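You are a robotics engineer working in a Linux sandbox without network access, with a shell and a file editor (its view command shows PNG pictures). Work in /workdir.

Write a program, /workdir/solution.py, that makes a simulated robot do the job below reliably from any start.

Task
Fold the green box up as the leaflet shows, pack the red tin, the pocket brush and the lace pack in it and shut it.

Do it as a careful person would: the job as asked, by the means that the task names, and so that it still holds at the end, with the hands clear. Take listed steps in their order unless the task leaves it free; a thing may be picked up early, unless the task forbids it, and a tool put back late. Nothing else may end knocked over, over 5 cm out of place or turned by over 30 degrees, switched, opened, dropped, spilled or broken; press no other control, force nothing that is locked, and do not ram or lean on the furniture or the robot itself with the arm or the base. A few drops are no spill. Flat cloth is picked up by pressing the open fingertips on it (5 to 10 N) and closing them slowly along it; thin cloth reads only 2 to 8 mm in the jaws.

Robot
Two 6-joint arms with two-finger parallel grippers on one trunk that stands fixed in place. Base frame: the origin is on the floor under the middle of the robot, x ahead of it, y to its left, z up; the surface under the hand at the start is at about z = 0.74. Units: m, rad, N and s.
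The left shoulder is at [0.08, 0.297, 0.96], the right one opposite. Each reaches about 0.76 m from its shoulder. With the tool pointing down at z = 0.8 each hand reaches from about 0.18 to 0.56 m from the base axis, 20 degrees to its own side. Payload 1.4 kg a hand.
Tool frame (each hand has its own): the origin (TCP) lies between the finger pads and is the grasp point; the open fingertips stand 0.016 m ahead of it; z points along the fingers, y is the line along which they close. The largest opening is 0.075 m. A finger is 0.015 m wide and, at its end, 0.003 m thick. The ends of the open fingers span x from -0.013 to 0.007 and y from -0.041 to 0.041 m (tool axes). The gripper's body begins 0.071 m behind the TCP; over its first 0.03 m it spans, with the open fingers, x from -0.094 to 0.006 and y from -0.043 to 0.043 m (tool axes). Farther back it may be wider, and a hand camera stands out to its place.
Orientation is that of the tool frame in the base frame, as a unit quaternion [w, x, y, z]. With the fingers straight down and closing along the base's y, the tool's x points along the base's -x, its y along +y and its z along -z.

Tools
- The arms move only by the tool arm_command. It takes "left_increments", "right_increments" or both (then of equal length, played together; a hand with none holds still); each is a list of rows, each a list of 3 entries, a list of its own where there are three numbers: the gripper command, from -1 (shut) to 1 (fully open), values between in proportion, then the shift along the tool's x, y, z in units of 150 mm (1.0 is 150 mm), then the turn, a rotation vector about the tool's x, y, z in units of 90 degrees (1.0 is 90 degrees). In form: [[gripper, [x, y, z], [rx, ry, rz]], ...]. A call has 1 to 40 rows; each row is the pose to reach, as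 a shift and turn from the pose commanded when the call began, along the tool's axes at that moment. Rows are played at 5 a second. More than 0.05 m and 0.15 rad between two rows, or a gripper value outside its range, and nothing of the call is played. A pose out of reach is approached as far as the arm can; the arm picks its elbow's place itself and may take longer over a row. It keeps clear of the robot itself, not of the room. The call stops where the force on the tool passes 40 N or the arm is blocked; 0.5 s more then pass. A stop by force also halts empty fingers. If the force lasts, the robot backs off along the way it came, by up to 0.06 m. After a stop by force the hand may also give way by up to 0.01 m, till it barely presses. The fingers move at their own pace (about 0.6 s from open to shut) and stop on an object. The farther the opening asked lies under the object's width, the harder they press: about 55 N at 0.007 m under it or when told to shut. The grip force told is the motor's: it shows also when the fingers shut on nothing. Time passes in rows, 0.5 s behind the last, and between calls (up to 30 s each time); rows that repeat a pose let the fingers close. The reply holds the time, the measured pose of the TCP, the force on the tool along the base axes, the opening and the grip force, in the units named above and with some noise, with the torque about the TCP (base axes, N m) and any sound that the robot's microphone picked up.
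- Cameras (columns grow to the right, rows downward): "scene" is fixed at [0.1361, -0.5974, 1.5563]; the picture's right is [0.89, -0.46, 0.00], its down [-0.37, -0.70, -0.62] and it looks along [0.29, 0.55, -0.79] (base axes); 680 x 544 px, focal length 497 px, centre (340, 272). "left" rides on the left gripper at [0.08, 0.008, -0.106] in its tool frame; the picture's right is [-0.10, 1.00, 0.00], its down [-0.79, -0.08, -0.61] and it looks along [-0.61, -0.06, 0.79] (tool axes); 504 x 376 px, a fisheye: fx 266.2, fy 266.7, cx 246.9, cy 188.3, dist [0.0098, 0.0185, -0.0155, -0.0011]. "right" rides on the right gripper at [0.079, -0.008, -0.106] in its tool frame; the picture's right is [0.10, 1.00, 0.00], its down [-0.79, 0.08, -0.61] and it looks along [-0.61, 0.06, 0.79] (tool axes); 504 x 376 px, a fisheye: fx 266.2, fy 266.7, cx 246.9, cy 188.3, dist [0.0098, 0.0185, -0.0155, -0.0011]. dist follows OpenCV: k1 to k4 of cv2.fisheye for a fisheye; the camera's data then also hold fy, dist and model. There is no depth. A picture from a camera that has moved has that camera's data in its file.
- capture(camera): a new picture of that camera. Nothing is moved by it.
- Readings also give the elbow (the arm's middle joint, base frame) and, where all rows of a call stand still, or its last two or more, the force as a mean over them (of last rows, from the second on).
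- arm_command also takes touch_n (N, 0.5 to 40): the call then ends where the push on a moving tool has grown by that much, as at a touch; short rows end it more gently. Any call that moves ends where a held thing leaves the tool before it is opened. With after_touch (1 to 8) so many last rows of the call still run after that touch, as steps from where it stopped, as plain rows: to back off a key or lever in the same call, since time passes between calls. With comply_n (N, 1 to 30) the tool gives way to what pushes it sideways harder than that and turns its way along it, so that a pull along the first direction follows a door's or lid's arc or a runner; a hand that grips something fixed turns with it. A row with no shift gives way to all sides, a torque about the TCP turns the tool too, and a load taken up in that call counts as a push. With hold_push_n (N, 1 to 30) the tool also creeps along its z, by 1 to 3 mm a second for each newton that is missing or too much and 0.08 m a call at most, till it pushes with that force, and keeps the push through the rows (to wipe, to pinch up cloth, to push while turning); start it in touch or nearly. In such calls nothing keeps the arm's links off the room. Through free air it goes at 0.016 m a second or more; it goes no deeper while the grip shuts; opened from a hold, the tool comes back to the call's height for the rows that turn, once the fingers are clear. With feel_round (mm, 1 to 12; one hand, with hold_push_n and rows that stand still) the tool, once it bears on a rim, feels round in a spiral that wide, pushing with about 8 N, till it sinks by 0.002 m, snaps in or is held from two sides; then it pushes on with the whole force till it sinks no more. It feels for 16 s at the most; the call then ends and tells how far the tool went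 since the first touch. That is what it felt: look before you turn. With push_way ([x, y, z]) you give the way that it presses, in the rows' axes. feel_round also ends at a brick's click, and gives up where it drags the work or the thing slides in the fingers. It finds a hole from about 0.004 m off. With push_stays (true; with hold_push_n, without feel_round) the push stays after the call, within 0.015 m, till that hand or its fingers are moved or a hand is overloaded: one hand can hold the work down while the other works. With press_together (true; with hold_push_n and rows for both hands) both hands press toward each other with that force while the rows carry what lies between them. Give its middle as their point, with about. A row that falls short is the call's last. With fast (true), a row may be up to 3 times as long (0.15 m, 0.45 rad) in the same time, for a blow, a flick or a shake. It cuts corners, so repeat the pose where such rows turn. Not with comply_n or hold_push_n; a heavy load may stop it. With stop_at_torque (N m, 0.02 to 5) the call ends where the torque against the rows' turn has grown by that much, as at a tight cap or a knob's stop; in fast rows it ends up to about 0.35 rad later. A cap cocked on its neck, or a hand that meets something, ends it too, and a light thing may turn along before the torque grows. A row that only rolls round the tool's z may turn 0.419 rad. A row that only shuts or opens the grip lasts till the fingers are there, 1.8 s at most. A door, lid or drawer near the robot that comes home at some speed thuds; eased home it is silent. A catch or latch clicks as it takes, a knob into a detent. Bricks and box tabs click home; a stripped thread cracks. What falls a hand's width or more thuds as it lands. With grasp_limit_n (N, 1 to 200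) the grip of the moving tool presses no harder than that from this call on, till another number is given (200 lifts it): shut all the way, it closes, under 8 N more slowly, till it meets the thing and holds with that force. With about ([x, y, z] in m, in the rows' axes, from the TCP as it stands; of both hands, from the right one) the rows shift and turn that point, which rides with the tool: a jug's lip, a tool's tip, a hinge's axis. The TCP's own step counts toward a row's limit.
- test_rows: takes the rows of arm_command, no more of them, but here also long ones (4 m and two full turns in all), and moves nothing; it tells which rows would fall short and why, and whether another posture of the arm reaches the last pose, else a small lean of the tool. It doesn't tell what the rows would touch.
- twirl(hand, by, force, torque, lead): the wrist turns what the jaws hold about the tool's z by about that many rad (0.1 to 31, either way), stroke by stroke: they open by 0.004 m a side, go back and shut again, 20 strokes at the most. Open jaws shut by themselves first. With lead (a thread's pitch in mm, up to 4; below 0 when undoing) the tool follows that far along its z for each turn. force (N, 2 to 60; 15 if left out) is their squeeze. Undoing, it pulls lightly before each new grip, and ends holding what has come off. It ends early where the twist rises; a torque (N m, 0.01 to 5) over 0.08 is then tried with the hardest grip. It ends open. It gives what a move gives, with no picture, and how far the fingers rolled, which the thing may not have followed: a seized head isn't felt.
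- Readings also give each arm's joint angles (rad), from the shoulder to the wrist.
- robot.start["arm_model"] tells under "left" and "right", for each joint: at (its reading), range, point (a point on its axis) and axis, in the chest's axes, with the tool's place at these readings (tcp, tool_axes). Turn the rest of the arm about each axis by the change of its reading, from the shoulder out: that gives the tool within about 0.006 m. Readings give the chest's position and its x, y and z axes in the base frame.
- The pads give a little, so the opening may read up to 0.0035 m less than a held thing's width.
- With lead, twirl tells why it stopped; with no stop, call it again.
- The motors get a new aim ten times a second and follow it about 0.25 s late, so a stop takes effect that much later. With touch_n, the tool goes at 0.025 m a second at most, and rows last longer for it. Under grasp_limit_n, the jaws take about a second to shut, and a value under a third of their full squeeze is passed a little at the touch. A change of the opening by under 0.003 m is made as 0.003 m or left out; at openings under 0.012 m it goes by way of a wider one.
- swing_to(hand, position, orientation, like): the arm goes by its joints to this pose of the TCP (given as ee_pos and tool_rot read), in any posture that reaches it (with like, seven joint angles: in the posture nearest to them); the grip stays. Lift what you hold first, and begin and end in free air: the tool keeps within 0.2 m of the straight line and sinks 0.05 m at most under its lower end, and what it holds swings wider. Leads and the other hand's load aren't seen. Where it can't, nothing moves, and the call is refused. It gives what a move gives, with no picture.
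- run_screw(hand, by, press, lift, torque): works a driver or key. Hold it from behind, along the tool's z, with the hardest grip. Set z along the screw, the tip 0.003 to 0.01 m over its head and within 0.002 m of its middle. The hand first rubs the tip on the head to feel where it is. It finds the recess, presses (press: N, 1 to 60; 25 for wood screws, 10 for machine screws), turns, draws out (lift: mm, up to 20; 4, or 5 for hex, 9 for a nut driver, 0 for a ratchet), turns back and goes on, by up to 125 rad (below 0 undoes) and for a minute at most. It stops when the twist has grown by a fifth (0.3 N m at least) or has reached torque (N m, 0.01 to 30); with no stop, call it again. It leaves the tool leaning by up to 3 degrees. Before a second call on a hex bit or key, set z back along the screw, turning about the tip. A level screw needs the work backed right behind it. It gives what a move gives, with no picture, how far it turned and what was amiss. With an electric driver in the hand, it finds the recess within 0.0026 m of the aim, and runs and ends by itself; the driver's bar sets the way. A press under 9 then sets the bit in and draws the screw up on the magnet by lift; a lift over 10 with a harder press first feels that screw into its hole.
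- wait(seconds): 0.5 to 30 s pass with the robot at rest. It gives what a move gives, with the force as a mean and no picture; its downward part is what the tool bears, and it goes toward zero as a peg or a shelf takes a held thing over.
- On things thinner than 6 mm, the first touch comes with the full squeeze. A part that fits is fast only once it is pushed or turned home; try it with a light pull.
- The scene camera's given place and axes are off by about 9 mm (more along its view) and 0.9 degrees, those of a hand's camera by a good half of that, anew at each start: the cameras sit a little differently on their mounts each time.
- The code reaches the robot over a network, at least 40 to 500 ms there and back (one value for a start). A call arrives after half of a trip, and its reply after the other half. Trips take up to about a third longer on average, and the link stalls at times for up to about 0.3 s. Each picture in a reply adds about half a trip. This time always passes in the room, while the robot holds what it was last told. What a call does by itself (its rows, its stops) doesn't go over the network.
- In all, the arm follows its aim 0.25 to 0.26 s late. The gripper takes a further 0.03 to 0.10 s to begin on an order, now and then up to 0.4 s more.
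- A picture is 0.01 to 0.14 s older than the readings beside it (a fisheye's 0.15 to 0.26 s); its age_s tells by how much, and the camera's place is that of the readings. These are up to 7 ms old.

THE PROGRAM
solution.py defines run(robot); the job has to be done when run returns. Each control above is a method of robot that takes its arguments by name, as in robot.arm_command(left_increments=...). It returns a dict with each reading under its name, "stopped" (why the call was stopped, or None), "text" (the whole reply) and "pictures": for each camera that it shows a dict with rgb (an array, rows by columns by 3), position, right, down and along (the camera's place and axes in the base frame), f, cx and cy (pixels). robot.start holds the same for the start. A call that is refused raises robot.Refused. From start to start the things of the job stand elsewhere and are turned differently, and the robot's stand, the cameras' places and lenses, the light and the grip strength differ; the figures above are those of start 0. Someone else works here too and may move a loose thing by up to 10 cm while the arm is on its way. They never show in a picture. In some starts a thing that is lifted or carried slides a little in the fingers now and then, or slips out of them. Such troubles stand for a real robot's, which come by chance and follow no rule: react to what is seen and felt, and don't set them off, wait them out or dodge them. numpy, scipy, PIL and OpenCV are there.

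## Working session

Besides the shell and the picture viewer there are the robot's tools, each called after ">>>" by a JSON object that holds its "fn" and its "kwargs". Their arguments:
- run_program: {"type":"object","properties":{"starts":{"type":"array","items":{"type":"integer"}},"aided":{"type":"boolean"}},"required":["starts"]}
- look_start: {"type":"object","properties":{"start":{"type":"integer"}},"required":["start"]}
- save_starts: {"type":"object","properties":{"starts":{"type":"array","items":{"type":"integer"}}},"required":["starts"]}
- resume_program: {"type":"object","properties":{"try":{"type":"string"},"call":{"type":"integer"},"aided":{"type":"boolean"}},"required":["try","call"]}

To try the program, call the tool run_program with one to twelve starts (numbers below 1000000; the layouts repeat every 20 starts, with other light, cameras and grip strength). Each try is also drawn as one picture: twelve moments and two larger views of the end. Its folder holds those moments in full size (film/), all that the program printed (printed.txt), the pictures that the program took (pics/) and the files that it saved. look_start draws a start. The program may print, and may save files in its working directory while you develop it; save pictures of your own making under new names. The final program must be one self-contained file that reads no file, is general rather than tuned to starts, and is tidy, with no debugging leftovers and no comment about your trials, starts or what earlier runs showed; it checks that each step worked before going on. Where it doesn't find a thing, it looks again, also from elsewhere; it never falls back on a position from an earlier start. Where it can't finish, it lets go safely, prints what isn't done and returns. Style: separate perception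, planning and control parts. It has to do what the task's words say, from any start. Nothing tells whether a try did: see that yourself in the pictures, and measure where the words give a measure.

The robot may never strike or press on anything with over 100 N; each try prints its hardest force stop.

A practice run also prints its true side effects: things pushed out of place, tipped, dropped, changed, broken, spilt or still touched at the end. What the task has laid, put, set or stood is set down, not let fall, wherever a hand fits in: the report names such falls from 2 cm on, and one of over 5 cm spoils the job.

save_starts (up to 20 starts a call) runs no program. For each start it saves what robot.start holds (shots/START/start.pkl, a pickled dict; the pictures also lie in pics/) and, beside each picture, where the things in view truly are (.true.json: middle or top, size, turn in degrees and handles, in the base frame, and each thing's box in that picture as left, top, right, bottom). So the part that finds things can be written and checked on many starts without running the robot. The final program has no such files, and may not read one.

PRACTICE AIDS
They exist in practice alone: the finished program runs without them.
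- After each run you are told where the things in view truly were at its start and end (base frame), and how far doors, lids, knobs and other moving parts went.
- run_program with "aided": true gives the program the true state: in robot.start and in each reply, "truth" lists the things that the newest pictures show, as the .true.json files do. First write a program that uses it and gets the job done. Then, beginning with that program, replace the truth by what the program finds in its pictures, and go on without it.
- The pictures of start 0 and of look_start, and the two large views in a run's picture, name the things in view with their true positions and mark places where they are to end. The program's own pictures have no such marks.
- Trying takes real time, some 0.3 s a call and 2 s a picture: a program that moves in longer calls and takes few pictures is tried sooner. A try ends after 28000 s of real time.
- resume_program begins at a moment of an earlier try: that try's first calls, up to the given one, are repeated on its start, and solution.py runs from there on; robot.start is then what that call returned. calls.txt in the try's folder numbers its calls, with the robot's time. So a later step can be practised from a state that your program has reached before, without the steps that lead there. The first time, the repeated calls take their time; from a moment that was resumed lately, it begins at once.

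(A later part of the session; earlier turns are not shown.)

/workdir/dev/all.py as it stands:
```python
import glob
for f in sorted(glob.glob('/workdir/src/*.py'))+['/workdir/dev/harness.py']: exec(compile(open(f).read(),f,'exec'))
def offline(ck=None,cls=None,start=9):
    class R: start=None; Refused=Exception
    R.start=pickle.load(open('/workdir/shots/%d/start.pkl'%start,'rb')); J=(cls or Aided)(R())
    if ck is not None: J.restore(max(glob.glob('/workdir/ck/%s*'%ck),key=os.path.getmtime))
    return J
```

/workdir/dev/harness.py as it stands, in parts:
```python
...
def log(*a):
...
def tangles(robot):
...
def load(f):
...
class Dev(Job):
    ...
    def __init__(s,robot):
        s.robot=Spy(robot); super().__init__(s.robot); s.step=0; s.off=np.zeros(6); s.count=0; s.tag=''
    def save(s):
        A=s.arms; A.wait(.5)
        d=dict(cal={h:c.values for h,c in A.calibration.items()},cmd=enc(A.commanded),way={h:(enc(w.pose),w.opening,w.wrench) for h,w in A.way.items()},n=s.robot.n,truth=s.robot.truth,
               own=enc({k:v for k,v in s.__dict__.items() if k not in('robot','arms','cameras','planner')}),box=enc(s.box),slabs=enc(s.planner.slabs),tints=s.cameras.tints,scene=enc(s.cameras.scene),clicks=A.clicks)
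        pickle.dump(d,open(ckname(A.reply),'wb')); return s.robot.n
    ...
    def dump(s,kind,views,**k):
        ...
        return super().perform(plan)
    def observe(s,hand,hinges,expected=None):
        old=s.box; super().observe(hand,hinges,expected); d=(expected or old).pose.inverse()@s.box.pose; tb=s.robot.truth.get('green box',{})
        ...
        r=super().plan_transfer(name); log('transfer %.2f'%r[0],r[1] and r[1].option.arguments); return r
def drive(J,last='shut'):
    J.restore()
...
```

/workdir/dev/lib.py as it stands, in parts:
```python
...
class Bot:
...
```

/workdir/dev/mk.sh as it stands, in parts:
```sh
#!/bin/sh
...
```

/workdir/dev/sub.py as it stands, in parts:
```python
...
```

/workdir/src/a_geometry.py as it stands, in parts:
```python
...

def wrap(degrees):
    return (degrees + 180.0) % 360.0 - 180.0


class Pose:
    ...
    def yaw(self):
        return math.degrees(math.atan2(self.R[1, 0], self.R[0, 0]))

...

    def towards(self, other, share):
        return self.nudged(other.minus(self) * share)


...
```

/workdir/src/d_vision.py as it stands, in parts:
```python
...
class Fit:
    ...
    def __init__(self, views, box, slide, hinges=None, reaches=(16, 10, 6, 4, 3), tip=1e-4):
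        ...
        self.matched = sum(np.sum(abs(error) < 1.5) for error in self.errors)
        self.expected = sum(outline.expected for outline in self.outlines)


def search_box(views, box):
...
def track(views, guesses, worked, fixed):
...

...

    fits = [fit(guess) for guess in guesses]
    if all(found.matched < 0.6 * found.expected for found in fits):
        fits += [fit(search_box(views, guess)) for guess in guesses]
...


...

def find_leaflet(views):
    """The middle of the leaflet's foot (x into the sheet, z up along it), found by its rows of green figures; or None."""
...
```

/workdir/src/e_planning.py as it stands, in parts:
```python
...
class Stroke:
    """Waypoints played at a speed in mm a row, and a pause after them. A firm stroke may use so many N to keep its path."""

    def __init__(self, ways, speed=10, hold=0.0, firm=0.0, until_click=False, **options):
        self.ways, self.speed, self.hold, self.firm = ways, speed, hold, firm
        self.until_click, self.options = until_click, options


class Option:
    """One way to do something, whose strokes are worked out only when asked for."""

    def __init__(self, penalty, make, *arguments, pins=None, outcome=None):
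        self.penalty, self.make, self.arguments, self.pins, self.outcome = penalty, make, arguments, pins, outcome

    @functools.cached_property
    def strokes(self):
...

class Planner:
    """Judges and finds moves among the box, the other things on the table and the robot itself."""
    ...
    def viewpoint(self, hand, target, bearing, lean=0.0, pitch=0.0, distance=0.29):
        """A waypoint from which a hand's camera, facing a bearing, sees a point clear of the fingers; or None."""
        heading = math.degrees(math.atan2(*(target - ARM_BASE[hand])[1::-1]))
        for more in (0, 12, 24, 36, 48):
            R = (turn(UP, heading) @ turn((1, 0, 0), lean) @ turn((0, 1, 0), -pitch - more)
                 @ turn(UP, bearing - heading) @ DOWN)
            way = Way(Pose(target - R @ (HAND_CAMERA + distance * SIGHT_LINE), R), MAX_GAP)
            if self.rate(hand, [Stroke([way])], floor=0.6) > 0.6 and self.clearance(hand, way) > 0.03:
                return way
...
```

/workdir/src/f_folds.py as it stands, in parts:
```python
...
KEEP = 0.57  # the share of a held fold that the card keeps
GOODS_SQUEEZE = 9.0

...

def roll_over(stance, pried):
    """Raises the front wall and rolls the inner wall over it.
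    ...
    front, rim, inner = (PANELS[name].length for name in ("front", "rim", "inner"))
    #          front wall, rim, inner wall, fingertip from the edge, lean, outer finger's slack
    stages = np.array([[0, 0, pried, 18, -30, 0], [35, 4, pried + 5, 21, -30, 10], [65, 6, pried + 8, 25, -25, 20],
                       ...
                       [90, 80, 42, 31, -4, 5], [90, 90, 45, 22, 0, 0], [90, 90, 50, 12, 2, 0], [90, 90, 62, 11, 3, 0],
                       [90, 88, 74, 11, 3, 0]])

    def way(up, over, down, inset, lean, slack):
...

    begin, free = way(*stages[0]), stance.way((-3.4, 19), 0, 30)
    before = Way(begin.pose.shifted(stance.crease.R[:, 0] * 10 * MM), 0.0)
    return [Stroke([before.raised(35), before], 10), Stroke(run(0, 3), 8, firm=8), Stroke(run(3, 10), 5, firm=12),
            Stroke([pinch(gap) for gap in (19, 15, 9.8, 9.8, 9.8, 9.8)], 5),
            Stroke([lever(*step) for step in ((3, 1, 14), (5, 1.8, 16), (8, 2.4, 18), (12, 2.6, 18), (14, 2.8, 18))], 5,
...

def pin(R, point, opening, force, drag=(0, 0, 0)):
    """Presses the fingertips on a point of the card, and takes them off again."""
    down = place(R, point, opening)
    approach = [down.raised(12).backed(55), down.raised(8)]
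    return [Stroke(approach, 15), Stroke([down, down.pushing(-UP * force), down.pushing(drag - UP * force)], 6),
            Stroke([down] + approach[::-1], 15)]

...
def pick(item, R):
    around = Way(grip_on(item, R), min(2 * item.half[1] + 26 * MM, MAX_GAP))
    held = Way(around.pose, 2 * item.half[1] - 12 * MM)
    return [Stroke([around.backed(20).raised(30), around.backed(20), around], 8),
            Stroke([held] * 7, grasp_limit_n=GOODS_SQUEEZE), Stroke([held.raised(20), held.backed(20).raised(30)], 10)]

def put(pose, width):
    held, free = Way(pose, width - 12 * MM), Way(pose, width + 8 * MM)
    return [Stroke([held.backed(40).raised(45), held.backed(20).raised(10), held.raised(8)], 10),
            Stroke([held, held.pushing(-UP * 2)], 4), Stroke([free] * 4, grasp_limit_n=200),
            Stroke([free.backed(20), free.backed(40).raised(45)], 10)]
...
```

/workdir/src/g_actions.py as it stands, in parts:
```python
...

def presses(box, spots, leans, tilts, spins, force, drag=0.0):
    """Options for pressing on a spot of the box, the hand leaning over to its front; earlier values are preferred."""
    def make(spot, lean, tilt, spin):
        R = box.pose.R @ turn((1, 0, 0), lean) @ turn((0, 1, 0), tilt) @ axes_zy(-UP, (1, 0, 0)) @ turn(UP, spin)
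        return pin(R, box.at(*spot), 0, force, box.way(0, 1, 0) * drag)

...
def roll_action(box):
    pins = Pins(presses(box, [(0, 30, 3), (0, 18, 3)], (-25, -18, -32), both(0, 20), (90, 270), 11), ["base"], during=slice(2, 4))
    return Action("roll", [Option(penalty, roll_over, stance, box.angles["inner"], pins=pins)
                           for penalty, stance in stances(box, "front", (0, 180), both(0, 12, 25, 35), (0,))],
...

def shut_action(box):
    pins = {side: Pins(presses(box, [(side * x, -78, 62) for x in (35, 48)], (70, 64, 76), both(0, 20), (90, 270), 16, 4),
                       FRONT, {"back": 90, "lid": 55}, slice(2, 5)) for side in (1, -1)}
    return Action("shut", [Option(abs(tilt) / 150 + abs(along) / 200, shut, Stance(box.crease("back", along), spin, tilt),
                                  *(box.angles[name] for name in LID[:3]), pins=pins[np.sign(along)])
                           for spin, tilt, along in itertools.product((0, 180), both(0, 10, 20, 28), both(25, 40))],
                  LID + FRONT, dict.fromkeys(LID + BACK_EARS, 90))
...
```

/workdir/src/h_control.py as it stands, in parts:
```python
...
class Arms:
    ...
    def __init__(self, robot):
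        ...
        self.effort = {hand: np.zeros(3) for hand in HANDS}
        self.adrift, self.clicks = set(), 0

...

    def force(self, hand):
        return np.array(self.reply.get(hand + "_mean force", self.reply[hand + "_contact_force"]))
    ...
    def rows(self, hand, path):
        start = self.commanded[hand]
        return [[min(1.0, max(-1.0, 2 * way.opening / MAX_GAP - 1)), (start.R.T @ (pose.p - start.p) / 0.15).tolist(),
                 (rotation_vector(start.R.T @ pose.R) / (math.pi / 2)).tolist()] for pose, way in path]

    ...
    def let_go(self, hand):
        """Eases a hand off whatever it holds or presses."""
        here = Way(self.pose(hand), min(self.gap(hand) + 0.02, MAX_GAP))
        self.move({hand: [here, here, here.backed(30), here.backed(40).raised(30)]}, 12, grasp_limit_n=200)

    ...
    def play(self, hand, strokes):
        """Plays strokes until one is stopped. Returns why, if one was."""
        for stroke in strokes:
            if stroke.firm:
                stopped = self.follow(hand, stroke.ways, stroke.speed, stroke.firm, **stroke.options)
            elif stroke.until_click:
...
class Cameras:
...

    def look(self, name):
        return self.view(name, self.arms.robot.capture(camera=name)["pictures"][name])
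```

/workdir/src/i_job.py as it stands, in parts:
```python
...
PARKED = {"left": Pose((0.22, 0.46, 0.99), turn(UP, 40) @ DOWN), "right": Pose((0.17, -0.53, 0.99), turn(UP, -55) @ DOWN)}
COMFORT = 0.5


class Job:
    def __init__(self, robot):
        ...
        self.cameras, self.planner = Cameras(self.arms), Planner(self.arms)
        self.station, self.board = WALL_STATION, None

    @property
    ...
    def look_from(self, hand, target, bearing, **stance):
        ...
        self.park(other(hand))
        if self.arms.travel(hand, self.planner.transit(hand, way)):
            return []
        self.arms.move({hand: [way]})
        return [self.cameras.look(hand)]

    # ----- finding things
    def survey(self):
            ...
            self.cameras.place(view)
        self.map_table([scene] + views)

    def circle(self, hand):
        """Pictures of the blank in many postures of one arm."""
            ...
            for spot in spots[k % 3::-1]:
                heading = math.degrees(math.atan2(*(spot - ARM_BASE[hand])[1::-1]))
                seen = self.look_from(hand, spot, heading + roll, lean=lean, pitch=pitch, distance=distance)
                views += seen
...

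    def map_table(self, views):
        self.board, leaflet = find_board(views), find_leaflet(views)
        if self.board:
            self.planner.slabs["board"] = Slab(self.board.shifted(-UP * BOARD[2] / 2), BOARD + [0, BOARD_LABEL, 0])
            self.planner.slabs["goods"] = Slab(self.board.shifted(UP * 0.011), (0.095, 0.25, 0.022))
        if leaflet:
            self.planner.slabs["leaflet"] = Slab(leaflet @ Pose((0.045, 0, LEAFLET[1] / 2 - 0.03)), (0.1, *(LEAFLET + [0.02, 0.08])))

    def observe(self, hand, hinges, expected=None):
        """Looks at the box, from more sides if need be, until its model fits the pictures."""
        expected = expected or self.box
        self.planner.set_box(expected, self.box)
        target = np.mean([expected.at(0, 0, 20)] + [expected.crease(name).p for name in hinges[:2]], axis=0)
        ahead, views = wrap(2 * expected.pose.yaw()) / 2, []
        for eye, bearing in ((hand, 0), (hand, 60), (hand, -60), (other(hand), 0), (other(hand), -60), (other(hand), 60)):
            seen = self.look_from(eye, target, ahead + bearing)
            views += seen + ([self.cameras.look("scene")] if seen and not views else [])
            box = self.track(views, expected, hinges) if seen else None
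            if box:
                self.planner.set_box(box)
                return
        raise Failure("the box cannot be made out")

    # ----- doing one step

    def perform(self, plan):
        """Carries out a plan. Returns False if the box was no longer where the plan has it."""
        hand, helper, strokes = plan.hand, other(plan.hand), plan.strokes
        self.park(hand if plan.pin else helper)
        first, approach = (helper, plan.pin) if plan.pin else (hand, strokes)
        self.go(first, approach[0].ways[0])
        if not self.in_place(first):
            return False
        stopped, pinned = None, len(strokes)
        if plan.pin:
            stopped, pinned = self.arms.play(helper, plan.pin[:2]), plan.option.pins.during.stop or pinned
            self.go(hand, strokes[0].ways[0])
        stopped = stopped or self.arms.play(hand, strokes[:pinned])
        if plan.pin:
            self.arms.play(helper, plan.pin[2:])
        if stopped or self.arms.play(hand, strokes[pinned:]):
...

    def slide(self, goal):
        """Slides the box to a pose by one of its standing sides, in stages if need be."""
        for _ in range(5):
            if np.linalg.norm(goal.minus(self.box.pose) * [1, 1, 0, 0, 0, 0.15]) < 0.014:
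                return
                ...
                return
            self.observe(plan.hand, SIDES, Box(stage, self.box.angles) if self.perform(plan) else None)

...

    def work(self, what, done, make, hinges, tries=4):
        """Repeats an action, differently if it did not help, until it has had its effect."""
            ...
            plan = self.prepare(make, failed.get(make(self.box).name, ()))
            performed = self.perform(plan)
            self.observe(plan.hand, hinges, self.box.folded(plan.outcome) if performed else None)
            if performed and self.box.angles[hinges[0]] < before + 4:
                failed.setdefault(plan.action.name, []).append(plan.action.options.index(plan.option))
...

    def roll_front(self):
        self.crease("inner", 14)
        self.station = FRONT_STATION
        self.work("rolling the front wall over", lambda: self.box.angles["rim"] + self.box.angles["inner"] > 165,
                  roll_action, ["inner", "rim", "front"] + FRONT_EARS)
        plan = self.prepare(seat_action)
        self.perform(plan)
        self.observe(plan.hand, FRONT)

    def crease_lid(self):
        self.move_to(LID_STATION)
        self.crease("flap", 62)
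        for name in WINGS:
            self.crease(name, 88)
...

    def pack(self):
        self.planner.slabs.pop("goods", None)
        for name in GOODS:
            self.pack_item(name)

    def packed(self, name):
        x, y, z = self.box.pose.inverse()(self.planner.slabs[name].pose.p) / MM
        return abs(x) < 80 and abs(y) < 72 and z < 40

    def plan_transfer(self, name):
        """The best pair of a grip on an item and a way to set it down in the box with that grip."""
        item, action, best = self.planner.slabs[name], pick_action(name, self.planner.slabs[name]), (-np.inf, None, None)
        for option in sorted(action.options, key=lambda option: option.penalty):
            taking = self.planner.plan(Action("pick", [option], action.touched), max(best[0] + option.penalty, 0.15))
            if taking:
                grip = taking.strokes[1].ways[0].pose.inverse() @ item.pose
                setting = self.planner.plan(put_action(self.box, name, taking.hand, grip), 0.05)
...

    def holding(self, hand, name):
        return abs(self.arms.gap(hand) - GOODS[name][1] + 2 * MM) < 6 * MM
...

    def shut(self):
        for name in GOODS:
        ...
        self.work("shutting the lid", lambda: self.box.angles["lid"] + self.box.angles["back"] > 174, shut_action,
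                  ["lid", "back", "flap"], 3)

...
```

```bash
cd /workdir && cp -r src v/src_ctx6 && python3 - <<'E'
import sys; sys.path.insert(0,'/workdir/dev')
from sub import *
sub('a_geometry.py',('''def wrap(degrees):''','''def bearing_of(vector):
    return math.degrees(math.atan2(vector[1], vector[0]))


def wrap(degrees):'''),("return math.degrees(math.atan2(self.R[1, 0], self.R[0, 0]))","return bearing_of(self.R[:, 0])"),
('''    def towards(self''','''    def apart(self, other, lever=0.15):
        """About how far the points within `lever` of the origin move between two poses."""
        return np.linalg.norm(self.minus(other) * [1, 1, 1, lever, lever, lever])

    def towards(self'''))
# ---- vision
sub('d_vision.py',("""        self.expected = sum(outline.expected for outline in self.outlines)
""","""        self.expected = sum(outline.expected for outline in self.outlines)
        self.sound = self.matched > max(0.58 * self.expected, 80)
"""),("if all(found.matched < 0.6 * found.expected for found in fits):","if not any(found.sound for found in fits):"),
('''def find_leaflet(views):''','''def likeness(view, name):
    """How well each pixel's colour suits an item, from 0 to 1."""
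    red, green, blue = view.colour.transpose(2, 0, 1)
    ruddy, warm = (red - green) / (red + green + 10), (red - blue) / (red + blue + 10)
    grade = {"red tin": (ruddy - 0.17) / 0.08 * (ruddy > 0.62 * warm),
             "pocket brush": (warm - 0.21) / 0.14 * (ruddy < 0.58 * warm) * (ruddy > 0.2 * warm),
             "lace pack": (-warm - 0.06) / 0.1 * (blue > 1.15 * green)}[name]
    return np.clip(grade, 0, 1) * (view.colour.max(2) > 14)


def find_item(view, name, near, box, board):
    """The pose of an item that lies within a quarter metre of a point, or None."""
    half = GOODS[name] / 2

    def shape(points):
        beyond = np.linalg.norm(points, axis=-1) - half[0] if name == "red tin" else (abs(points) - half[:2]).max(-1)
        return np.clip(-beyond / (5 * MM), -0.7, 1) * (beyond < 12 * MM)

    ground = grid(near[0] + np.array([-0.256, 0.255]), near[1] + np.array([-0.256, 0.255]), 2 * MM, TABLE_Z + 1.2 * half[2])
    ground[..., 2] += BOARD[2] * np.all(abs(board.inverse()(ground)[..., :2]) < BOARD[:2] / 2, -1)
    rays = (ground - view.pose.p).reshape(-1, 3)
    clear = (cast(box.frames(), view.pose.p, rays)[0] > 1) & (rays[:, 2] < -0.5 * np.linalg.norm(rays, axis=1))
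    seen = clear.reshape(ground.shape[:2]) & view.shows(view.project(ground))
    evidence = np.where(seen, votes([view], ground, lambda view: likeness(view, name)), 0.25)
    score, pose = match_shape(ground, evidence, shape, [0] if name == "red tin" else range(0, 180, 4))
    return pose.shifted(-UP * 0.2 * half[2]) if score > 0.3 else None


def find_leaflet(views):'''))
# ---- planning
sub('e_planning.py',
('''    """Waypoints played at a speed in mm a row, and a pause after them. A firm stroke may use so many N to keep its path."""

    def __init__(self, ways, speed=10, hold=0.0, firm=0.0, until_click=False, **options):
        self.ways, self.speed, self.hold, self.firm = ways, speed, hold, firm
        self.until_click, self.options = until_click, options
''','''    """Waypoints played at a speed in mm a row, and a pause after them.

    A firm stroke may use so many N to keep its path. From a carrying stroke on, the jaws stay shut until the next stroke.
    """

    def __init__(self, ways, speed=10, hold=0.0, firm=0.0, until_click=False, carrying=False, **options):
        self.ways, self.speed, self.hold, self.firm = ways, speed, hold, firm
        self.until_click, self.carrying, self.options = until_click, carrying, options

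    def moved(self, shift):
        stroke = copy.copy(self)
        stroke.ways = [way.moved(shift) for way in self.ways]
        return stroke
'''),
('''        heading = math.degrees(math.atan2(*(target - ARM_BASE[hand])[1::-1]))
        for more in (0, 12, 24, 36, 48):
            R = (turn(UP, heading) @ turn((1, 0, 0), lean) @ turn((0, 1, 0), -pitch - more)
                 @ turn(UP, bearing - heading) @ DOWN)
            way = Way(Pose(target - R @ (HAND_CAMERA + distance * SIGHT_LINE), R), MAX_GAP)
''','''        heading = bearing_of(target - ARM_BASE[hand])
        for farther, more in itertools.product((0, 0.06), (0, 8, 16, 24, 36, 48)):
            R = (turn(UP, heading) @ turn((1, 0, 0), lean) @ turn((0, 1, 0), -pitch - more)
                 @ turn(UP, np.clip(wrap(bearing - heading), -100, 100)) @ DOWN)
            way = Way(Pose(target - R @ (HAND_CAMERA + (distance + farther) * SIGHT_LINE), R), MAX_GAP)
'''))
# ---- folds
sub('f_folds.py',
("def roll_over(stance, pried):","def roll_over(stance, *angles):"),
('''    #          front wall, rim''','''    hooked, pried = angles[0] >= HOOKED, min(angles[2], 25)
    #          front wall, rim'''),
('''                       [90, 88, 74, 11, 3, 0]])
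''','''                       [90, 88, 74, 11, 3, 0]], float)
    stages[:, :3] = np.maximum(stages[:, :3], 0 if hooked else np.minimum(angles, stages[-1, :3]))
'''),
('''    begin, free = way(*stages[0]), stance.way((-3.4, 19), 0, 30)
    before = Way(begin.pose.shifted(stance.crease.R[:, 0] * 10 * MM), 0.0)
    return [Stroke([before.raised(35), before], 10), Stroke(run(0, 3), 8, firm=8), Stroke(run(3, 10), 5, firm=12),
            Stroke(''','''    if hooked:
        before = way(*stages[8, :5], 8)
        rolling = [Stroke([before.raised(60)]), Stroke([before]), Stroke(run(8, 10), 5, firm=12)]
    else:
        before = Way(way(*stages[0]).pose.shifted(stance.crease.R[:, 0] * 10 * MM), 0.0)
        rolling = [Stroke([before.raised(35), before]), Stroke(run(0, 3), 8, firm=8), Stroke(run(3, 10), 5, firm=12)]
    free = stance.way((-3.4, 19), 0, 30)
    return [*rolling, Stroke('''),
("GOODS_SQUEEZE = 9.0","HOOKED = 82  # the front wall stands this steeply only while the inner wall hooks over the ears\nGOODS_SQUEEZE = 9.0"),
("def pin(R, point, opening, force, drag=(0, 0, 0)):","def pin(R, point, force, drag, hold):"),
("    down = place(R, point, opening)\n    approach","    down = place(R, point, 0)\n    approach"),
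("down.pushing(drag - UP * force)], 6),","down.pushing(drag - UP * force)], 6, hold),"),
("    return [Stroke(approach, 15), Stroke([down, down.pushing","    return [Stroke(approach, 15),\n            Stroke([down, down.pushing"),
('''    held = Way(around.pose, 2 * item.half[1] - 12 * MM)''','''    held = Way(around.pose, 2 * item.half[1])'''),
('''            Stroke([held] * 7, grasp_limit_n=GOODS_SQUEEZE), Stroke([held.raised(20), held.backed(20).raised(30)], 10)]''',
'''            Stroke([held] * 7, carrying=True, grasp_limit_n=GOODS_SQUEEZE),
            Stroke([held.raised(20), held.backed(20).raised(30)], carrying=True)]'''),
('''Way(pose, width - 12 * MM), Way(pose, width + 8 * MM)''','''Way(pose, width), Way(pose, width + 10 * MM)'''),
('''held.raised(8)], 10),
            Stroke([held, held.pushing(-UP * 2)], 4), ''','''held.raised(8)], carrying=True),
            Stroke([held, held.pushing(-UP * 2)], 4, carrying=True), '''),
)
sub('g_actions.py',
("force, drag=0.0):","force, drag=0.0, hold=0.0):"),("pin(R, box.at(*spot), 0, force, box.way(0, 1, 0) * drag)","pin(R, box.at(*spot), force, box.way(0, 1, 0) * drag, hold)"),
('roll_over, stance, box.angles["inner"], pins=pins)','roll_over, stance, *(box.angles[name] for name in FRONT[:3]), pins=pins)'),
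('''def shut_action(box):
''','''def shut_action(box):
    if box.angles["back"] + box.angles["lid"] > 162:
        spots = [(x, -50, 65) for x in both(0, 25)]
        return Action("press shut", presses(box, spots, both(0, 15), both(0, 20), (0, 90, 180, 270), 15, hold=5.0), LID,
                      dict.fromkeys(LID, 90))
'''))
# ---- control
sub('h_control.py',
("self.adrift, self.clicks = set(), 0","self.adrift, self.carrying, self.clicks = set(), dict.fromkeys(HANDS, False), 0"),
("""        return [[min(1.0, max(-1.0, 2 * way.opening / MAX_GAP - 1)), (start.R.T @ (pose.p - start.p) / 0.15).tolist(),
""","""        return [[-1.0 if self.carrying[hand] else min(1.0, max(-1.0, 2 * way.opening / MAX_GAP - 1)),
                 (start.R.T @ (pose.p - start.p) / 0.15).tolist(),
"""),
("        here = Way(self.pose(hand), min(self.gap(hand) + 0.02, MAX_GAP))\n","        here, self.carrying[hand] = Way(self.pose(hand), min(self.gap(hand) + 0.02, MAX_GAP)), False\n"),
("""        for stroke in strokes:
            if stroke.firm:""","""        for stroke in strokes:
            self.carrying[hand] = stroke.carrying
            if stroke.firm:"""),
("""    def look(self, name):
""","""    def look(self, name):
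        if name in HANDS:
            self.arms.wait(0.5)
"""))
# ---- job
sub('i_job.py',
("        self.station, self.board = WALL_STATION, None\n","        self.station, self.board, self.locked, self.doubted = WALL_STATION, None, [], Pose()\n"),
("""        if self.arms.travel(hand, self.planner.transit(hand, way)):
            return []
        self.arms.move({hand: [way]})
        return [self.cameras.look(hand)]
""","""        return [] if self.arms.travel(hand, self.planner.transit(hand, way, 0.028)) else [self.cameras.look(hand)]

    def look_at(self, spot, aside=0.0):
        hand = nearer_hand(spot)
        return self.look_from(hand, spot, bearing_of(spot - ARM_BASE[hand]) + aside)
"""),
("heading = math.degrees(math.atan2(*(spot - ARM_BASE[hand])[1::-1]))\n                seen = self.look_from(hand, spot, heading + roll,","seen = self.look_from(hand, spot, bearing_of(spot - ARM_BASE[hand]) + roll,"),
("        self.map_table([scene] + views)\n","        self.map_table([scene] + views)\n        self.check_board()\n"),
("if np.linalg.norm(goal.minus(self.box.pose) * [1, 1, 0, 0, 0, 0.15]) < 0.014:","if goal.apart(self.box.pose) < 0.014:"),
("self.observe(plan.hand, SIDES, Box(stage, self.box.angles) if self.perform(plan) else None)","self.attempt(plan, SIDES, Box(stage, self.box.angles))"),
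("""            performed = self.perform(plan)
            self.observe(plan.hand, hinges, self.box.folded(plan.outcome) if performed else None)
            if performed and self.box""","""            if self.attempt(plan, hinges, self.box.folded(plan.outcome)) and self.box"""),
("def work(self, what, done, make, hinges, tries=4):","def work(self, what, done, make, hinges, tries=5):"),
('["lid", "back", "flap"], 3)','["lid", "back", "flap"])'),
)
sub('e_planning.py',('''class Planner:''','''def nearer_hand(point):
    return min(HANDS, key=lambda hand: np.linalg.norm(point - ARM_BASE[hand]))


class Planner:'''))
swap('i_job.py',"    def map_table(","    def slide(",'''    def map_table(self, views):
        self.map_board(views)
        leaflet = find_leaflet(views)
        if leaflet:
            self.planner.slabs["leaflet"] = Slab(leaflet @ Pose((0.045, 0, LEAFLET[1] / 2 - 0.03)), (0.1, *(LEAFLET + [0.02, 0.08])))

    def map_board(self, views):
        board = find_board(views)
        if board:
            self.board = board
            self.planner.slabs["board"] = Slab(board.shifted(-UP * BOARD[2] / 2), BOARD + [0, BOARD_LABEL, 0])
            self.planner.slabs["goods"] = Slab(board.shifted(UP * 0.011), (0.095, 0.25, 0.022))
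        return board

    def check_board(self):
        """Takes a near look at the goods' board, searching the table for it if need be."""
        for spot in ([self.board.p] if self.board else []) + SEARCH_SPOTS:
            views = self.look_at(spot, -25)
            if self.map_board(views):
                self.map_board(views + self.look_at(self.board.p, 25))
                return
        raise Failure("the goods are nowhere to be seen")

    def observe(self, hand, worked, *outcomes):
        """Looks at the box from two sides, and from more if need be, until its model fits the pictures."""
        guesses, views, fit = [*outcomes, self.box], [], None
        self.planner.set_box(*guesses)
        ahead = wrap(2 * self.box.pose.yaw()) / 2
        nearer = math.copysign(70, wrap(self.arms.pose(hand).yaw() + 180 - ahead))
        for eye, aside in itertools.product((hand, other(hand)), (nearer, -nearer, 0)):
            along = self.box.pose.inverse()(self.box.crease(worked[0]).p)[1] / MM
            seen = self.look_from(eye, self.box.at(0, 0.85 * along, 20) + turn(UP, ahead)[:, 0] * 0.035, ahead + aside)
            views += seen + ([self.cameras.look("scene")] if seen and not views else [])
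            if seen and len(views) > 2:
                fit = track(views, guesses, worked, self.locked)
                if fit.sound and (fit.doubt.get(worked[0], 0) < 2 and max(fit.doubt.values()) < 6 or len(views) > 4):
                    break
                self.planner.set_box(fit.box, *guesses)
        if not fit or not fit.sound:
            raise Failure("the box cannot be made out")
        self.planner.set_box(fit.box)

    def drift(self, hand):
        """The small shift from the model to the box as a hand sees it from close by, or None if it has been moved."""
        loose = {name: 1.5 for name in HINGES if abs(self.box.angles[name]) > 8}
        fit = Fit([self.cameras.look(hand)], self.box, 0.004, loose, (12, 8, 5, 3))
        shift, tool = fit.box.pose @ self.box.pose.inverse(), self.arms.pose(hand)
        if fit.matched > 0.45 * fit.expected - 3 and tool.apart(shift @ tool, 0.05) < 7.5 * MM:
            return shift
        checked, self.doubted = self.doubted.apart(self.box.pose) < 5 * MM, self.box.pose
        return Pose() if checked else None

    def find(self, name):
        """Looks for an item, first where it should be, and notes all the goods in sight."""
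        slabs = self.planner.slabs
        spots = [slabs[name].pose.p if name in slabs else self.board.p, *np.linspace(self.box.pose.p, self.board.p, 3)]
        for aside, spot in [*itertools.product((0, 70, -70), spots), *itertools.product((0,), SEARCH_SPOTS)]:
            for view in self.look_at(spot, aside):
                found = {each: find_item(view, each, spot, self.box, self.board) for each in GOODS}
                slabs.update({each: Slab(pose, GOODS[each]) for each, pose in found.items() if pose})
                if found[name]:
                    return
        raise Failure("the %s is nowhere to be seen" % name)

    def item_drift(self, hand, name):
        """The small shift from an item's model to the item under a hand, or None if it has been moved."""
        model = self.planner.slabs[name].pose
        seen = find_item(self.cameras.look(hand), name, model.p, self.box, self.board)
        if seen is None:
            return None
        seen = Pose(seen.p, turn(UP, wrap(2 * (seen.yaw() - model.yaw())) / 2) @ model.R)
        self.planner.slabs[name] = Slab(seen, GOODS[name])
        return seen @ model.inverse() if seen.apart(model, 0.04) < 13 * MM else None

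    # ----- doing one step

    def approach(self, hand, strokes, margin=0.015):
        """Takes a hand to where some strokes begin and fits them to the box as seen from there; None if it is gone."""
        self.go(hand, strokes[0].ways[0], margin)
        shift = self.drift(hand)
        return shift and [stroke.moved(shift) for stroke in strokes]

    def perform(self, plan):
        """Carries out a plan. Returns False if the box was no longer where the plan has it."""
        hand, helper = plan.hand, other(plan.hand)
        self.park(hand if plan.pin else helper)
        pin = self.approach(helper, plan.pin) if plan.pin else []
        if pin is None:
            return False
        pinned = pin and plan.option.pins.during.stop or len(plan.strokes)
        strokes = None if self.arms.play(helper, pin[:2]) else self.approach(hand, plan.strokes)
        stopped = strokes and self.arms.play(hand, strokes[:pinned])
        self.arms.play(helper, pin[2:])
        if stopped or strokes and self.arms.play(hand, strokes[pinned:]):
            self.arms.let_go(hand)
        return bool(strokes)

    def attempt(self, plan, worked, outcome):
        """Carries out a plan and looks at what came of it."""
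        performed = self.perform(plan)
        self.observe(plan.hand, worked, *[outcome] * performed)
        return performed

''')
swap('i_job.py',"    def roll_front(","    def crease_lid(",'''    def roll_front(self):
        self.crease("inner", 14)
        self.station, self.arms.clicks = FRONT_STATION, 0
        self.work("rolling the front wall over", lambda: self.box.angles["front"] >= HOOKED, roll_action, FRONT)
        self.locked = FRONT + SIDES
        self.planner.set_box(self.box.folded(dict.fromkeys(self.locked, 90)))
        for make in (roll_action, seat_action) * 3:
            if self.arms.clicks < 2 or make is seat_action:
                if self.attempt(self.prepare(make), FRONT, self.box) and make is seat_action and self.arms.clicks >= 2:
                    return
        print("The front wall's tabs were not heard to click home.")

''')
swap('i_job.py',"    def pack(self)","    def plan_transfer(",'''    def pack(self):
        self.check_board()
        del self.planner.slabs["goods"]
        for name in GOODS:
            self.pack_item(name)
        for name in GOODS:
            if not self.packed(name):
                self.pack_item(name)

    def packed(self, name, slack=0.0):
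        """Whether an item lies in the box, clear of where the wings and the flap go in."""
        pose, half = self.box.pose.inverse() @ self.planner.slabs[name].pose, GOODS[name][:2] / 2
        extent = half if name == "red tin" else abs(pose.R[:2, :2]) @ half
        return np.all(abs(pose.p[:2] - [0, 5 * MM]) + extent < np.array([83, 72]) * MM + slack)

''')
swap('i_job.py',"    def holding(","    def shut(self)",'''    def make_way(self, name):
        """Slides the box off an item that it keeps the hands from. Returns whether that was possible."""
        action = pick_action(name, self.planner.slabs[name])
        for pose in itertools.islice(self.planner.places(self.station_pose()), 0, 900, 6):
            if self.planner.with_box(Box(pose, self.box.angles)).plan(action, 0.4, enough=0.4):
                self.slide(pose)
                return True
        return False

    def pack_item(self, name):
        for _ in range(9):
            self.find(name)
            if self.packed(name):
                return
            worth, taking, grip = self.plan_transfer(name)
            if taking is None and self.packed(name, 15 * MM):
                return
            if taking is None:
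                item = self.planner.slabs[name]
                hand = nearer_hand(item.pose.p)
                beyond = np.linalg.norm((item.pose.p - ARM_BASE[hand])[:2]) - EASY_REACH
                if beyond < 0 and self.make_way(name):
                    continue
                taking = self.planner.plan(rake_action(name, item, hand, max(beyond, 0.02)), 0.05)
                if taking is None:
                    raise Failure("the %s is out of reach" % name)
            elif worth < 0.1:
                self.prepare(lambda box: put_action(box, name, taking.hand, grip))
            self.transfer(name, taking, grip)
        raise Failure("the %s does not get into the box" % name)

    def transfer(self, name, taking, grip):
        """Takes an item into the box, or without a grip only rakes it nearer."""
        hand = taking.hand
        self.park(other(hand))
        self.go(hand, taking.strokes[0].ways[0])
        shift = self.item_drift(hand, name)
        if shift is None:
            return
        stopped = self.arms.play(hand, [stroke.moved(shift) for stroke in taking.strokes])
        if stopped or grip and not self.set_down(hand, name, grip):
            self.arms.let_go(hand)

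    def set_down(self, hand, name, grip):
        """Sets a held item down in the box, or else back where it lay. Returns False if it is lost or the hand stopped."""
        origin = self.planner.slabs.pop(name).pose
        for _ in range(3):
            setting = self.arms.holding(hand) and self.planner.plan(put_action(self.box, name, hand, grip), -0.2)
            strokes = setting and self.approach(hand, setting.strokes, 0.04)
            if strokes or not setting:
                break
            self.observe(hand, LID[:3])
        if not self.arms.holding(hand):
            return False
        if not strokes:
            strokes = put(origin @ grip.inverse(), GOODS[name][1])
            self.go(hand, strokes[0].ways[0], 0.04)
        self.planner.slabs[name] = Slab(strokes[1].ways[0].pose @ grip, GOODS[name])
        return not self.arms.play(hand, strokes)

''')
sub('i_job.py',("COMFORT = 0.5\n","SEARCH_SPOTS = [np.array([x, y, TABLE_Z]) for x, y in ((0.5, 0.25), (0.33, 0.35), (0.35, 0.1), (0.6, 0.05), (0.45, -0.4))]\nCOMFORT, EASY_REACH = 0.5, 0.535\n"),
("max(fit.doubt.values())","max(fit.doubt.values(), default=0)"))
sub('h_control.py',("    def force(self, hand):","    def holding(self, hand):\n        return self.gap(hand) > 10 * MM\n\n    def force(self, hand):"))
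E
cat > dev/g3.py <<'E'
exec(open('/workdir/dev/all.py').read())
_ms=match_shape
def match_shape(*a):
    global SC; r=_ms(*a); SC=r[0]; return r
for f in sorted(glob.glob('/workdir/runs/%s/g*.pkl'%sys.argv[1]),key=lambda f:f[-7:]):
    d=load(f); v=d['views'][0]; near=v.pose.p+v.pose.R[:,2]*.12; out=[]; t=time.time()
    for n in GOODS:
        p=find_item(v,n,near,d['box'],d['board']); T=d['truth'][n]
        out.append('%s %.2f %s'%(n[:3],SC,p and '%s %.0f'%((p.p-T['centre']-d['off'][:3])*1000,wrap(2*(p.yaw()-T['yaw']))/2)))
    print(f[-10:-4],'%.1f'%(time.time()-t),*out,sep=' | ')
E
python3 dev/g3.py 046_start0
```

```text
goo080 | 0.4 | red 0.69 [-8.8  6.5 -0. ] -31 | poc 0.66 [-5.8  5.5  0.5] -3 | lac 0.77 [-8.8  3.5  0.5] 1
gap081 | 0.4 | red 0.71 [-7.8  2.5 -0. ] -31 | poc 0.12 None | lac 0.13 None
goo082 | 0.4 | red 0.74 [ 3.3 -1.5 -3. ] -82 | poc 0.53 [-5.7 -2.5  0.5] -3 | lac 0.13 None
goo083 | 0.4 | red 0.56 [-4.2  7.4 -3. ] -82 | poc 0.59 [-7.2  6.4  0.5] -3 | lac 0.76 [-8.2  6.4  0.5] 1
gap084 | 0.4 | red 0.12 None | poc 0.60 [-9.   4.8  0.5] -3 | lac 0.71 [-10.    2.8   0.5] 1
goo085 | 0.4 | red 0.70 [ 2.9 -5.6 -3. ] -82 | poc 0.68 [ 2.9 -8.6 -2.5] 1 | lac 0.13 None
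goo086 | 0.4 | red 0.13 None | poc 0.16 None | lac 0.78 [-11.1   5.4   0.5] 1
gap087 | 0.4 | red 0.12 None | poc 0.12 None | lac 0.70 [-11.7   3.7   0.5] 1
goo088 | 0.4 | red 0.75 [ 2.5 -3.  -3. ] -82 | poc 0.54 [ 2.5 -6.  -2.5] 1 | lac 0.77 [ 0.5 -5.  -2.5] 9
```

```bash
cd /workdir && python3 - <<'E'
import sys; sys.path.insert(0,'/workdir/dev')
from sub import *
H='/workdir/dev/harness.py'
swap(H,"    def observe(s,hand,hinges,expected=None):","def drive(",'''    def observe(s,hand,worked,*outcomes):
        old=s.box; t0=s.arms.reply['time_s']; LAST.clear()
        try: super().observe(hand,worked,*outcomes)
        finally:
            if LAST: s.dump('obs',LAST['views'],box=LAST['guesses'][0],prev=old,hinges=worked,fixed=s.locked,fit=LAST['fit'].box)
        d=(outcomes[0] if outcomes else old).pose.inverse()@s.box.pose; tb=s.robot.truth.get('green box',{}); tr=tangles(s.robot); F=LAST['fit']
        err=' '.join('%s%.0f'%(short(k),tr[k]) for k in tr if abs(s.box.angles[k]-tr[k])>(2.5 if k==worked[0] else 6))
        log('%d t%.0f o%d %s: %s%s | v%d %.2f at %s d %s %.1f%s'%(s.save(),s.arms.reply['time_s'],s.count,s.tag,astr(s.box.angles,old.angles),err and ' TRUE '+err,len(LAST['views']),F.matched/F.expected,pstr(s.box.pose),np.round(d.p[:2]*1000).astype(int),d.yaw(),' TILT %s'%tb['tilt'] if tb.get('tilt',0)>1 else '')); s.tag=''
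    def drift(s,hand):
        r=super().drift(hand); s.dump('app',[s.seen],box=s.box); T=s.arms.pose(hand); s.tag+=' ~%s'%('MOVED' if r is None else '%.0f'%(1000*T.apart(r@T,.05))); return r
    def find(s,name):
        try: super().find(name)
        finally: s.dump('goo',[s.seen],box=s.box)
        log(s.save(),'t%.0f o%d goods'%(s.arms.reply['time_s'],s.count),name,s.box.pose.inverse()(s.planner.slabs[name].pose.p)*1000,s.robot.truth.get(name,{}).get('tilt'))
    def item_drift(s,hand,name):
        p=s.planner.slabs[name].pose; r=super().item_drift(hand,name); s.dump('gap',[s.seen],box=s.box); log('  item drift',r and '%.0f'%(1000*p.apart(r@p,.04))); return r
    def plan_transfer(s,name):
        r=super().plan_transfer(name); log('  transfer %.2f'%r[0],r[1] and r[1].option.arguments); return r
Aided=Dev
LAST={}; _track=track
def track(views,guesses,*a):
    F=_track(views,guesses,*a); LAST.update(views=views,guesses=guesses,fit=F); return F
''')
sub(H,("s.count=0; s.tag=''\n","""s.count=0; s.tag=''; look=s.cameras.look
        def spy(n): s.seen=look(n); return s.seen
        s.cameras.look=spy
"""),("('robot','arms','cameras','planner')","('robot','arms','cameras','planner','seen')"))
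E
python3 -m pyflakes --version 2>&1 | head -1; cat dev/dry.py dev/x1.py; sh dev/mk.sh x1
```

```text
python3.13: No module named pyflakes
"""dry run of the planning on saved starts: every action succeeds"""
exec(open('/workdir/dev/all.py').read())
import json
log=lambda *a:None
class Dry(Job):
    def __init__(s,start):
        class R: Refused=Exception
        R.start=pickle.load(open('/workdir/shots/%d/start.pkl'%start,'rb')); super().__init__(R()); s.out=[]; s.T={}; s.rows=0
        for f in glob.glob('/workdir/shots/%d/pics/*.true.json'%start):
            d=json.load(open(f)); s.T|={t['name']:t for t in d.get('things',d.get('truth'))}
        t=s.T['green box']; s.planner.set_box(Box(Pose.planar(*t['centre'][:2],.74,t['yaw'])))
        s.items={n:Slab(Pose.planar(*s.T[n]['centre'],s.T[n]['yaw']),GOODS[n]) for n in GOODS}
        b=s.items['pocket brush'].pose; s.board=Pose.planar(*(b.p[:2]+(s.items['red tin'].pose.p-b.p)[:2]*.12),.748,b.yaw())
        s.planner.slabs['goods']=Slab(s.board.shifted(UP*.011),(.095,.25,.022)); s.planner.slabs['board']=Slab(s.board.shifted(-UP*.004),BOARD+[0,.025,0])
        x,y,w=LEAF[start]; s.planner.slabs['leaflet']=Slab(Pose.planar(x,y,.74,w)@Pose(R=turn((0,1,0),30))@Pose((.045,0,.1275)),(.1,.43,.395))
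        A=s.arms
        def move(ways,*a,**k):
            for h,w in ways.items(): A.way[h]=w[-1]; s.rows+=len(w)
        A.move=move; A.travel=lambda h,w:move({h:w}); A.pose=lambda h:A.way[h].pose; A.wait=lambda t:None; s.cameras.look=lambda n:None
        A.play=lambda h,S:move({h:[S[-1].ways[-1]]}) if S else None
    def go(s,h,way,margin=.015):
        path=s.planner.transit(h,way,margin); c=min(s.planner.clearance(h,w) for w in path[1:-1] or path); P=s.planner
        sc=min(P.self_clearance(h,s.arms.command(h,w,1),w.opening,P.balls(other(h),s.arms.way[other(h)])) for w in path)
        if c<.002 or sc<0: s.out.append('<%s%.0f/%.0f>'%(h[0],c*1000,sc*1000))
        s.arms.travel(h,path)
    def in_place(s,h): return True
    def still_there(s,h,n): return True
    def holding(s,h,n): return True
    def track(s,views,expected,hinges): return expected
    def perform(s,plan):
        n=plan.action.name; s.out.append('%s%s%d'%(n[:3],'' if plan.hand=='right' else 'L',min(9,plan.worth*10))+('!' if plan.option.pins and not plan.pin else '')); return super().perform(plan)
    def slide(s,goal): super().slide(goal); s.out.append(pstr(s.box.pose))
    def find_goods(s,name):
        if name in s.planner.slabs and s.packed(name): return
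        if s.out[-1]=='rake':
            it=s.items[name]; d=(it.pose.p-ARM_BASE['left'])*[1,1,0]; s.items[name]=Slab(it.pose.shifted(-d+unit(d)*.535),GOODS[name])
        for n in GOODS:
            if n==name or n not in s.planner.slabs: s.planner.slabs[n]=s.items[n]
    def plan_transfer(s,name):
        r=super().plan_transfer(name); s.out.append('rake' if r[1] is None else '%s%s%d'%(name[:3],r[1].hand[0],r[0]*10)); return r
LEAF={0: (0.694, -0.09, 4), 1: (0.697, -0.276, -4), 2: (0.598, -0.168, -12), 3: (0.713, -0.08, -12), 4: (0.73, -0.156, 4), 5: (0.62, -0.308, 12), 6: (0.579, -0.138, -4), 7: (0.623, -0.192, -4), 8: (0.709, -0.198, 4), 9: (0.62, -0.138, 8), 10: (0.583, -0.203, -12), 11: (0.674, -0.294, 0), 12: (0.725, -0.227, 8), 13: (0.685, -0.222, -4), 14: (0.575, -0.084, -4), 15: (0.614, -0.21, 4), 16: (0.665, -0.22, 12), 17: (0.721, -0.22, 12), 18: (0.613, -0.33, -4), 19: (0.607, -0.174, -8)}
for k in map(int,sys.argv[1:]):
    J=Dry(k); t=time.time()
    try:
        J.out.append('cal%d'%sum(len(J.circle(h)) for h in HANDS))
        for st in STEPS[1:]: getattr(J,st)(); J.out.append('|')
    except Failure as e: J.out.append('FAIL %s'%e)
    print(k,' '.join(J.out),'%.0fs rows %d'%(time.time()-t,J.rows),flush=True)
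def run(robot): drive(Aided(robot))
```

>>> {"fn": "run_program", "kwargs": {"starts": [0], "aided": true}}

```text
start 0: the program ran to its end; ended at 2296 s after 921 calls; force stops 0; side effects: none; picture: runs/056_start0/film.png
truly, at the start (base frame, m): green box middle [0.463, -0.123, 0.741], turned 157.0 degrees; red tin middle [0.521, 0.194, 0.757], turned 31.0 degrees; green box inside top [0.462, -0.125, 0.743], turned 157.0 degrees; pocket brush middle [0.478, 0.267, 0.758], turned 31.0 degrees; lace pack middle [0.437, 0.335, 0.756], turned 31.0 degrees; green box right side middle [0.351, -0.077, 0.741], turned to -0.0 degrees (shut 90.0, open 0.0); green box right front ear middle [0.393, 0.022, 0.741], turned to -0.0 degrees (shut 90.0, open 0.0); green box right back ear middle [0.31, -0.176, 0.741], turned to 0.0 degrees (shut 90.0, open 0.0); goods board middle [0.483, 0.258, 0.744], turned 31.0 degrees; green box front wall middle [0.506, -0.021, 0.741], turned to -0.0 degrees (shut 90.0, open 0.0); green box back wall middle [0.42, -0.226, 0.741], turned to -0.0 degrees (shut 90.0, open 0.0); green box wall top middle [0.518, 0.009, 0.741], turned to -0.0 degrees (shut 90.0, open 0.0); green box right lid wing middle [0.277, -0.284, 0.741], turned to 0.0 degrees (shut 90.0, open 0.0); green box inner wall middle [0.53, 0.038, 0.741], turned to -0.0 degrees (shut 90.0, open 0.0); green box lid middle [0.379, -0.323, 0.741], turned to 0.0 degrees (shut 90.0, open 0.0); green box left side middle [0.574, -0.17, 0.741], turned to 0.0 degrees (shut 90.0, open 0.0)
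truly, at the end (base frame, m): green box middle [0.386, -0.111, 0.741], turned 175.0 degrees; red tin middle [0.521, 0.194, 0.757], turned 31.0 degrees; green box inside top [0.386, -0.112, 0.743], turned 175.0 degrees; pocket brush middle [0.478, 0.267, 0.758], turned 31.0 degrees; lace pack middle [0.437, 0.335, 0.756], turned 31.0 degrees; green box lid flap middle [0.365, -0.373, 0.858], turned to 60.3 degrees (shut 90.0, open 0.0); green box right lid wing middle [0.285, -0.296, 0.81], turned to 93.4 degrees (shut 90.0, open 0.0); green box lid middle [0.37, -0.312, 0.79], turned to 29.8 degrees (shut 90.0, open 0.0); goods board middle [0.483, 0.258, 0.744], turned 31.0 degrees; green box left lid wing middle [0.455, -0.309, 0.81], turned to 95.5 degrees (shut 90.0, open 0.0); green box right back ear middle [0.317, -0.187, 0.77], turned to 83.4 degrees (shut 90.0, open 0.0)
truly, parts that move: green box right side turns from 90 (shut) to 0 (open) degrees: -0 at the start, -0 to 157.7 on the way, 90.1 at the end; green box right front ear turns from 90 (shut) to 0 (open) degrees: -0 at the start, -62.6 to 143.3 on the way, 89.6 at the end; green box right back ear turns from 90 (shut) to 0 (open) degrees: 0 at the start, -62.9 to 142.4 on the way, 83.4 at the end; green box front wall turns from 90 (shut) to 0 (open) degrees: -0 at the start, -1.7 to 90.5 on the way, 89.5 at the end; green box back wall turns from 90 (shut) to 0 (open) degrees: -0 at the start, -0.8 to 19.3 on the way, 4.8 at the end; green box wall top turns from 90 (shut) to 0 (open) degrees: -0 at the start, -4.1 to 97.5 on the way, 85.9 at the end; green box right lid wing turns from 90 (shut) to 0 (open) degrees: 0 at the start, 0 to 156.9 on the way, 93.4 at the end; green box inner wall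 turns from 90 (shut) to 0 (open) degrees: -0 at the start, -0 to 110.3 on the way, 93.3 at the end
FAILED raise_back lifting the lid: it stands at 7 degrees
END fr90 ri86 in93 ba5 li30 fl60 s+90 fe+90 be+83 w+93 s-89 fe-90 be-74 w-96
```

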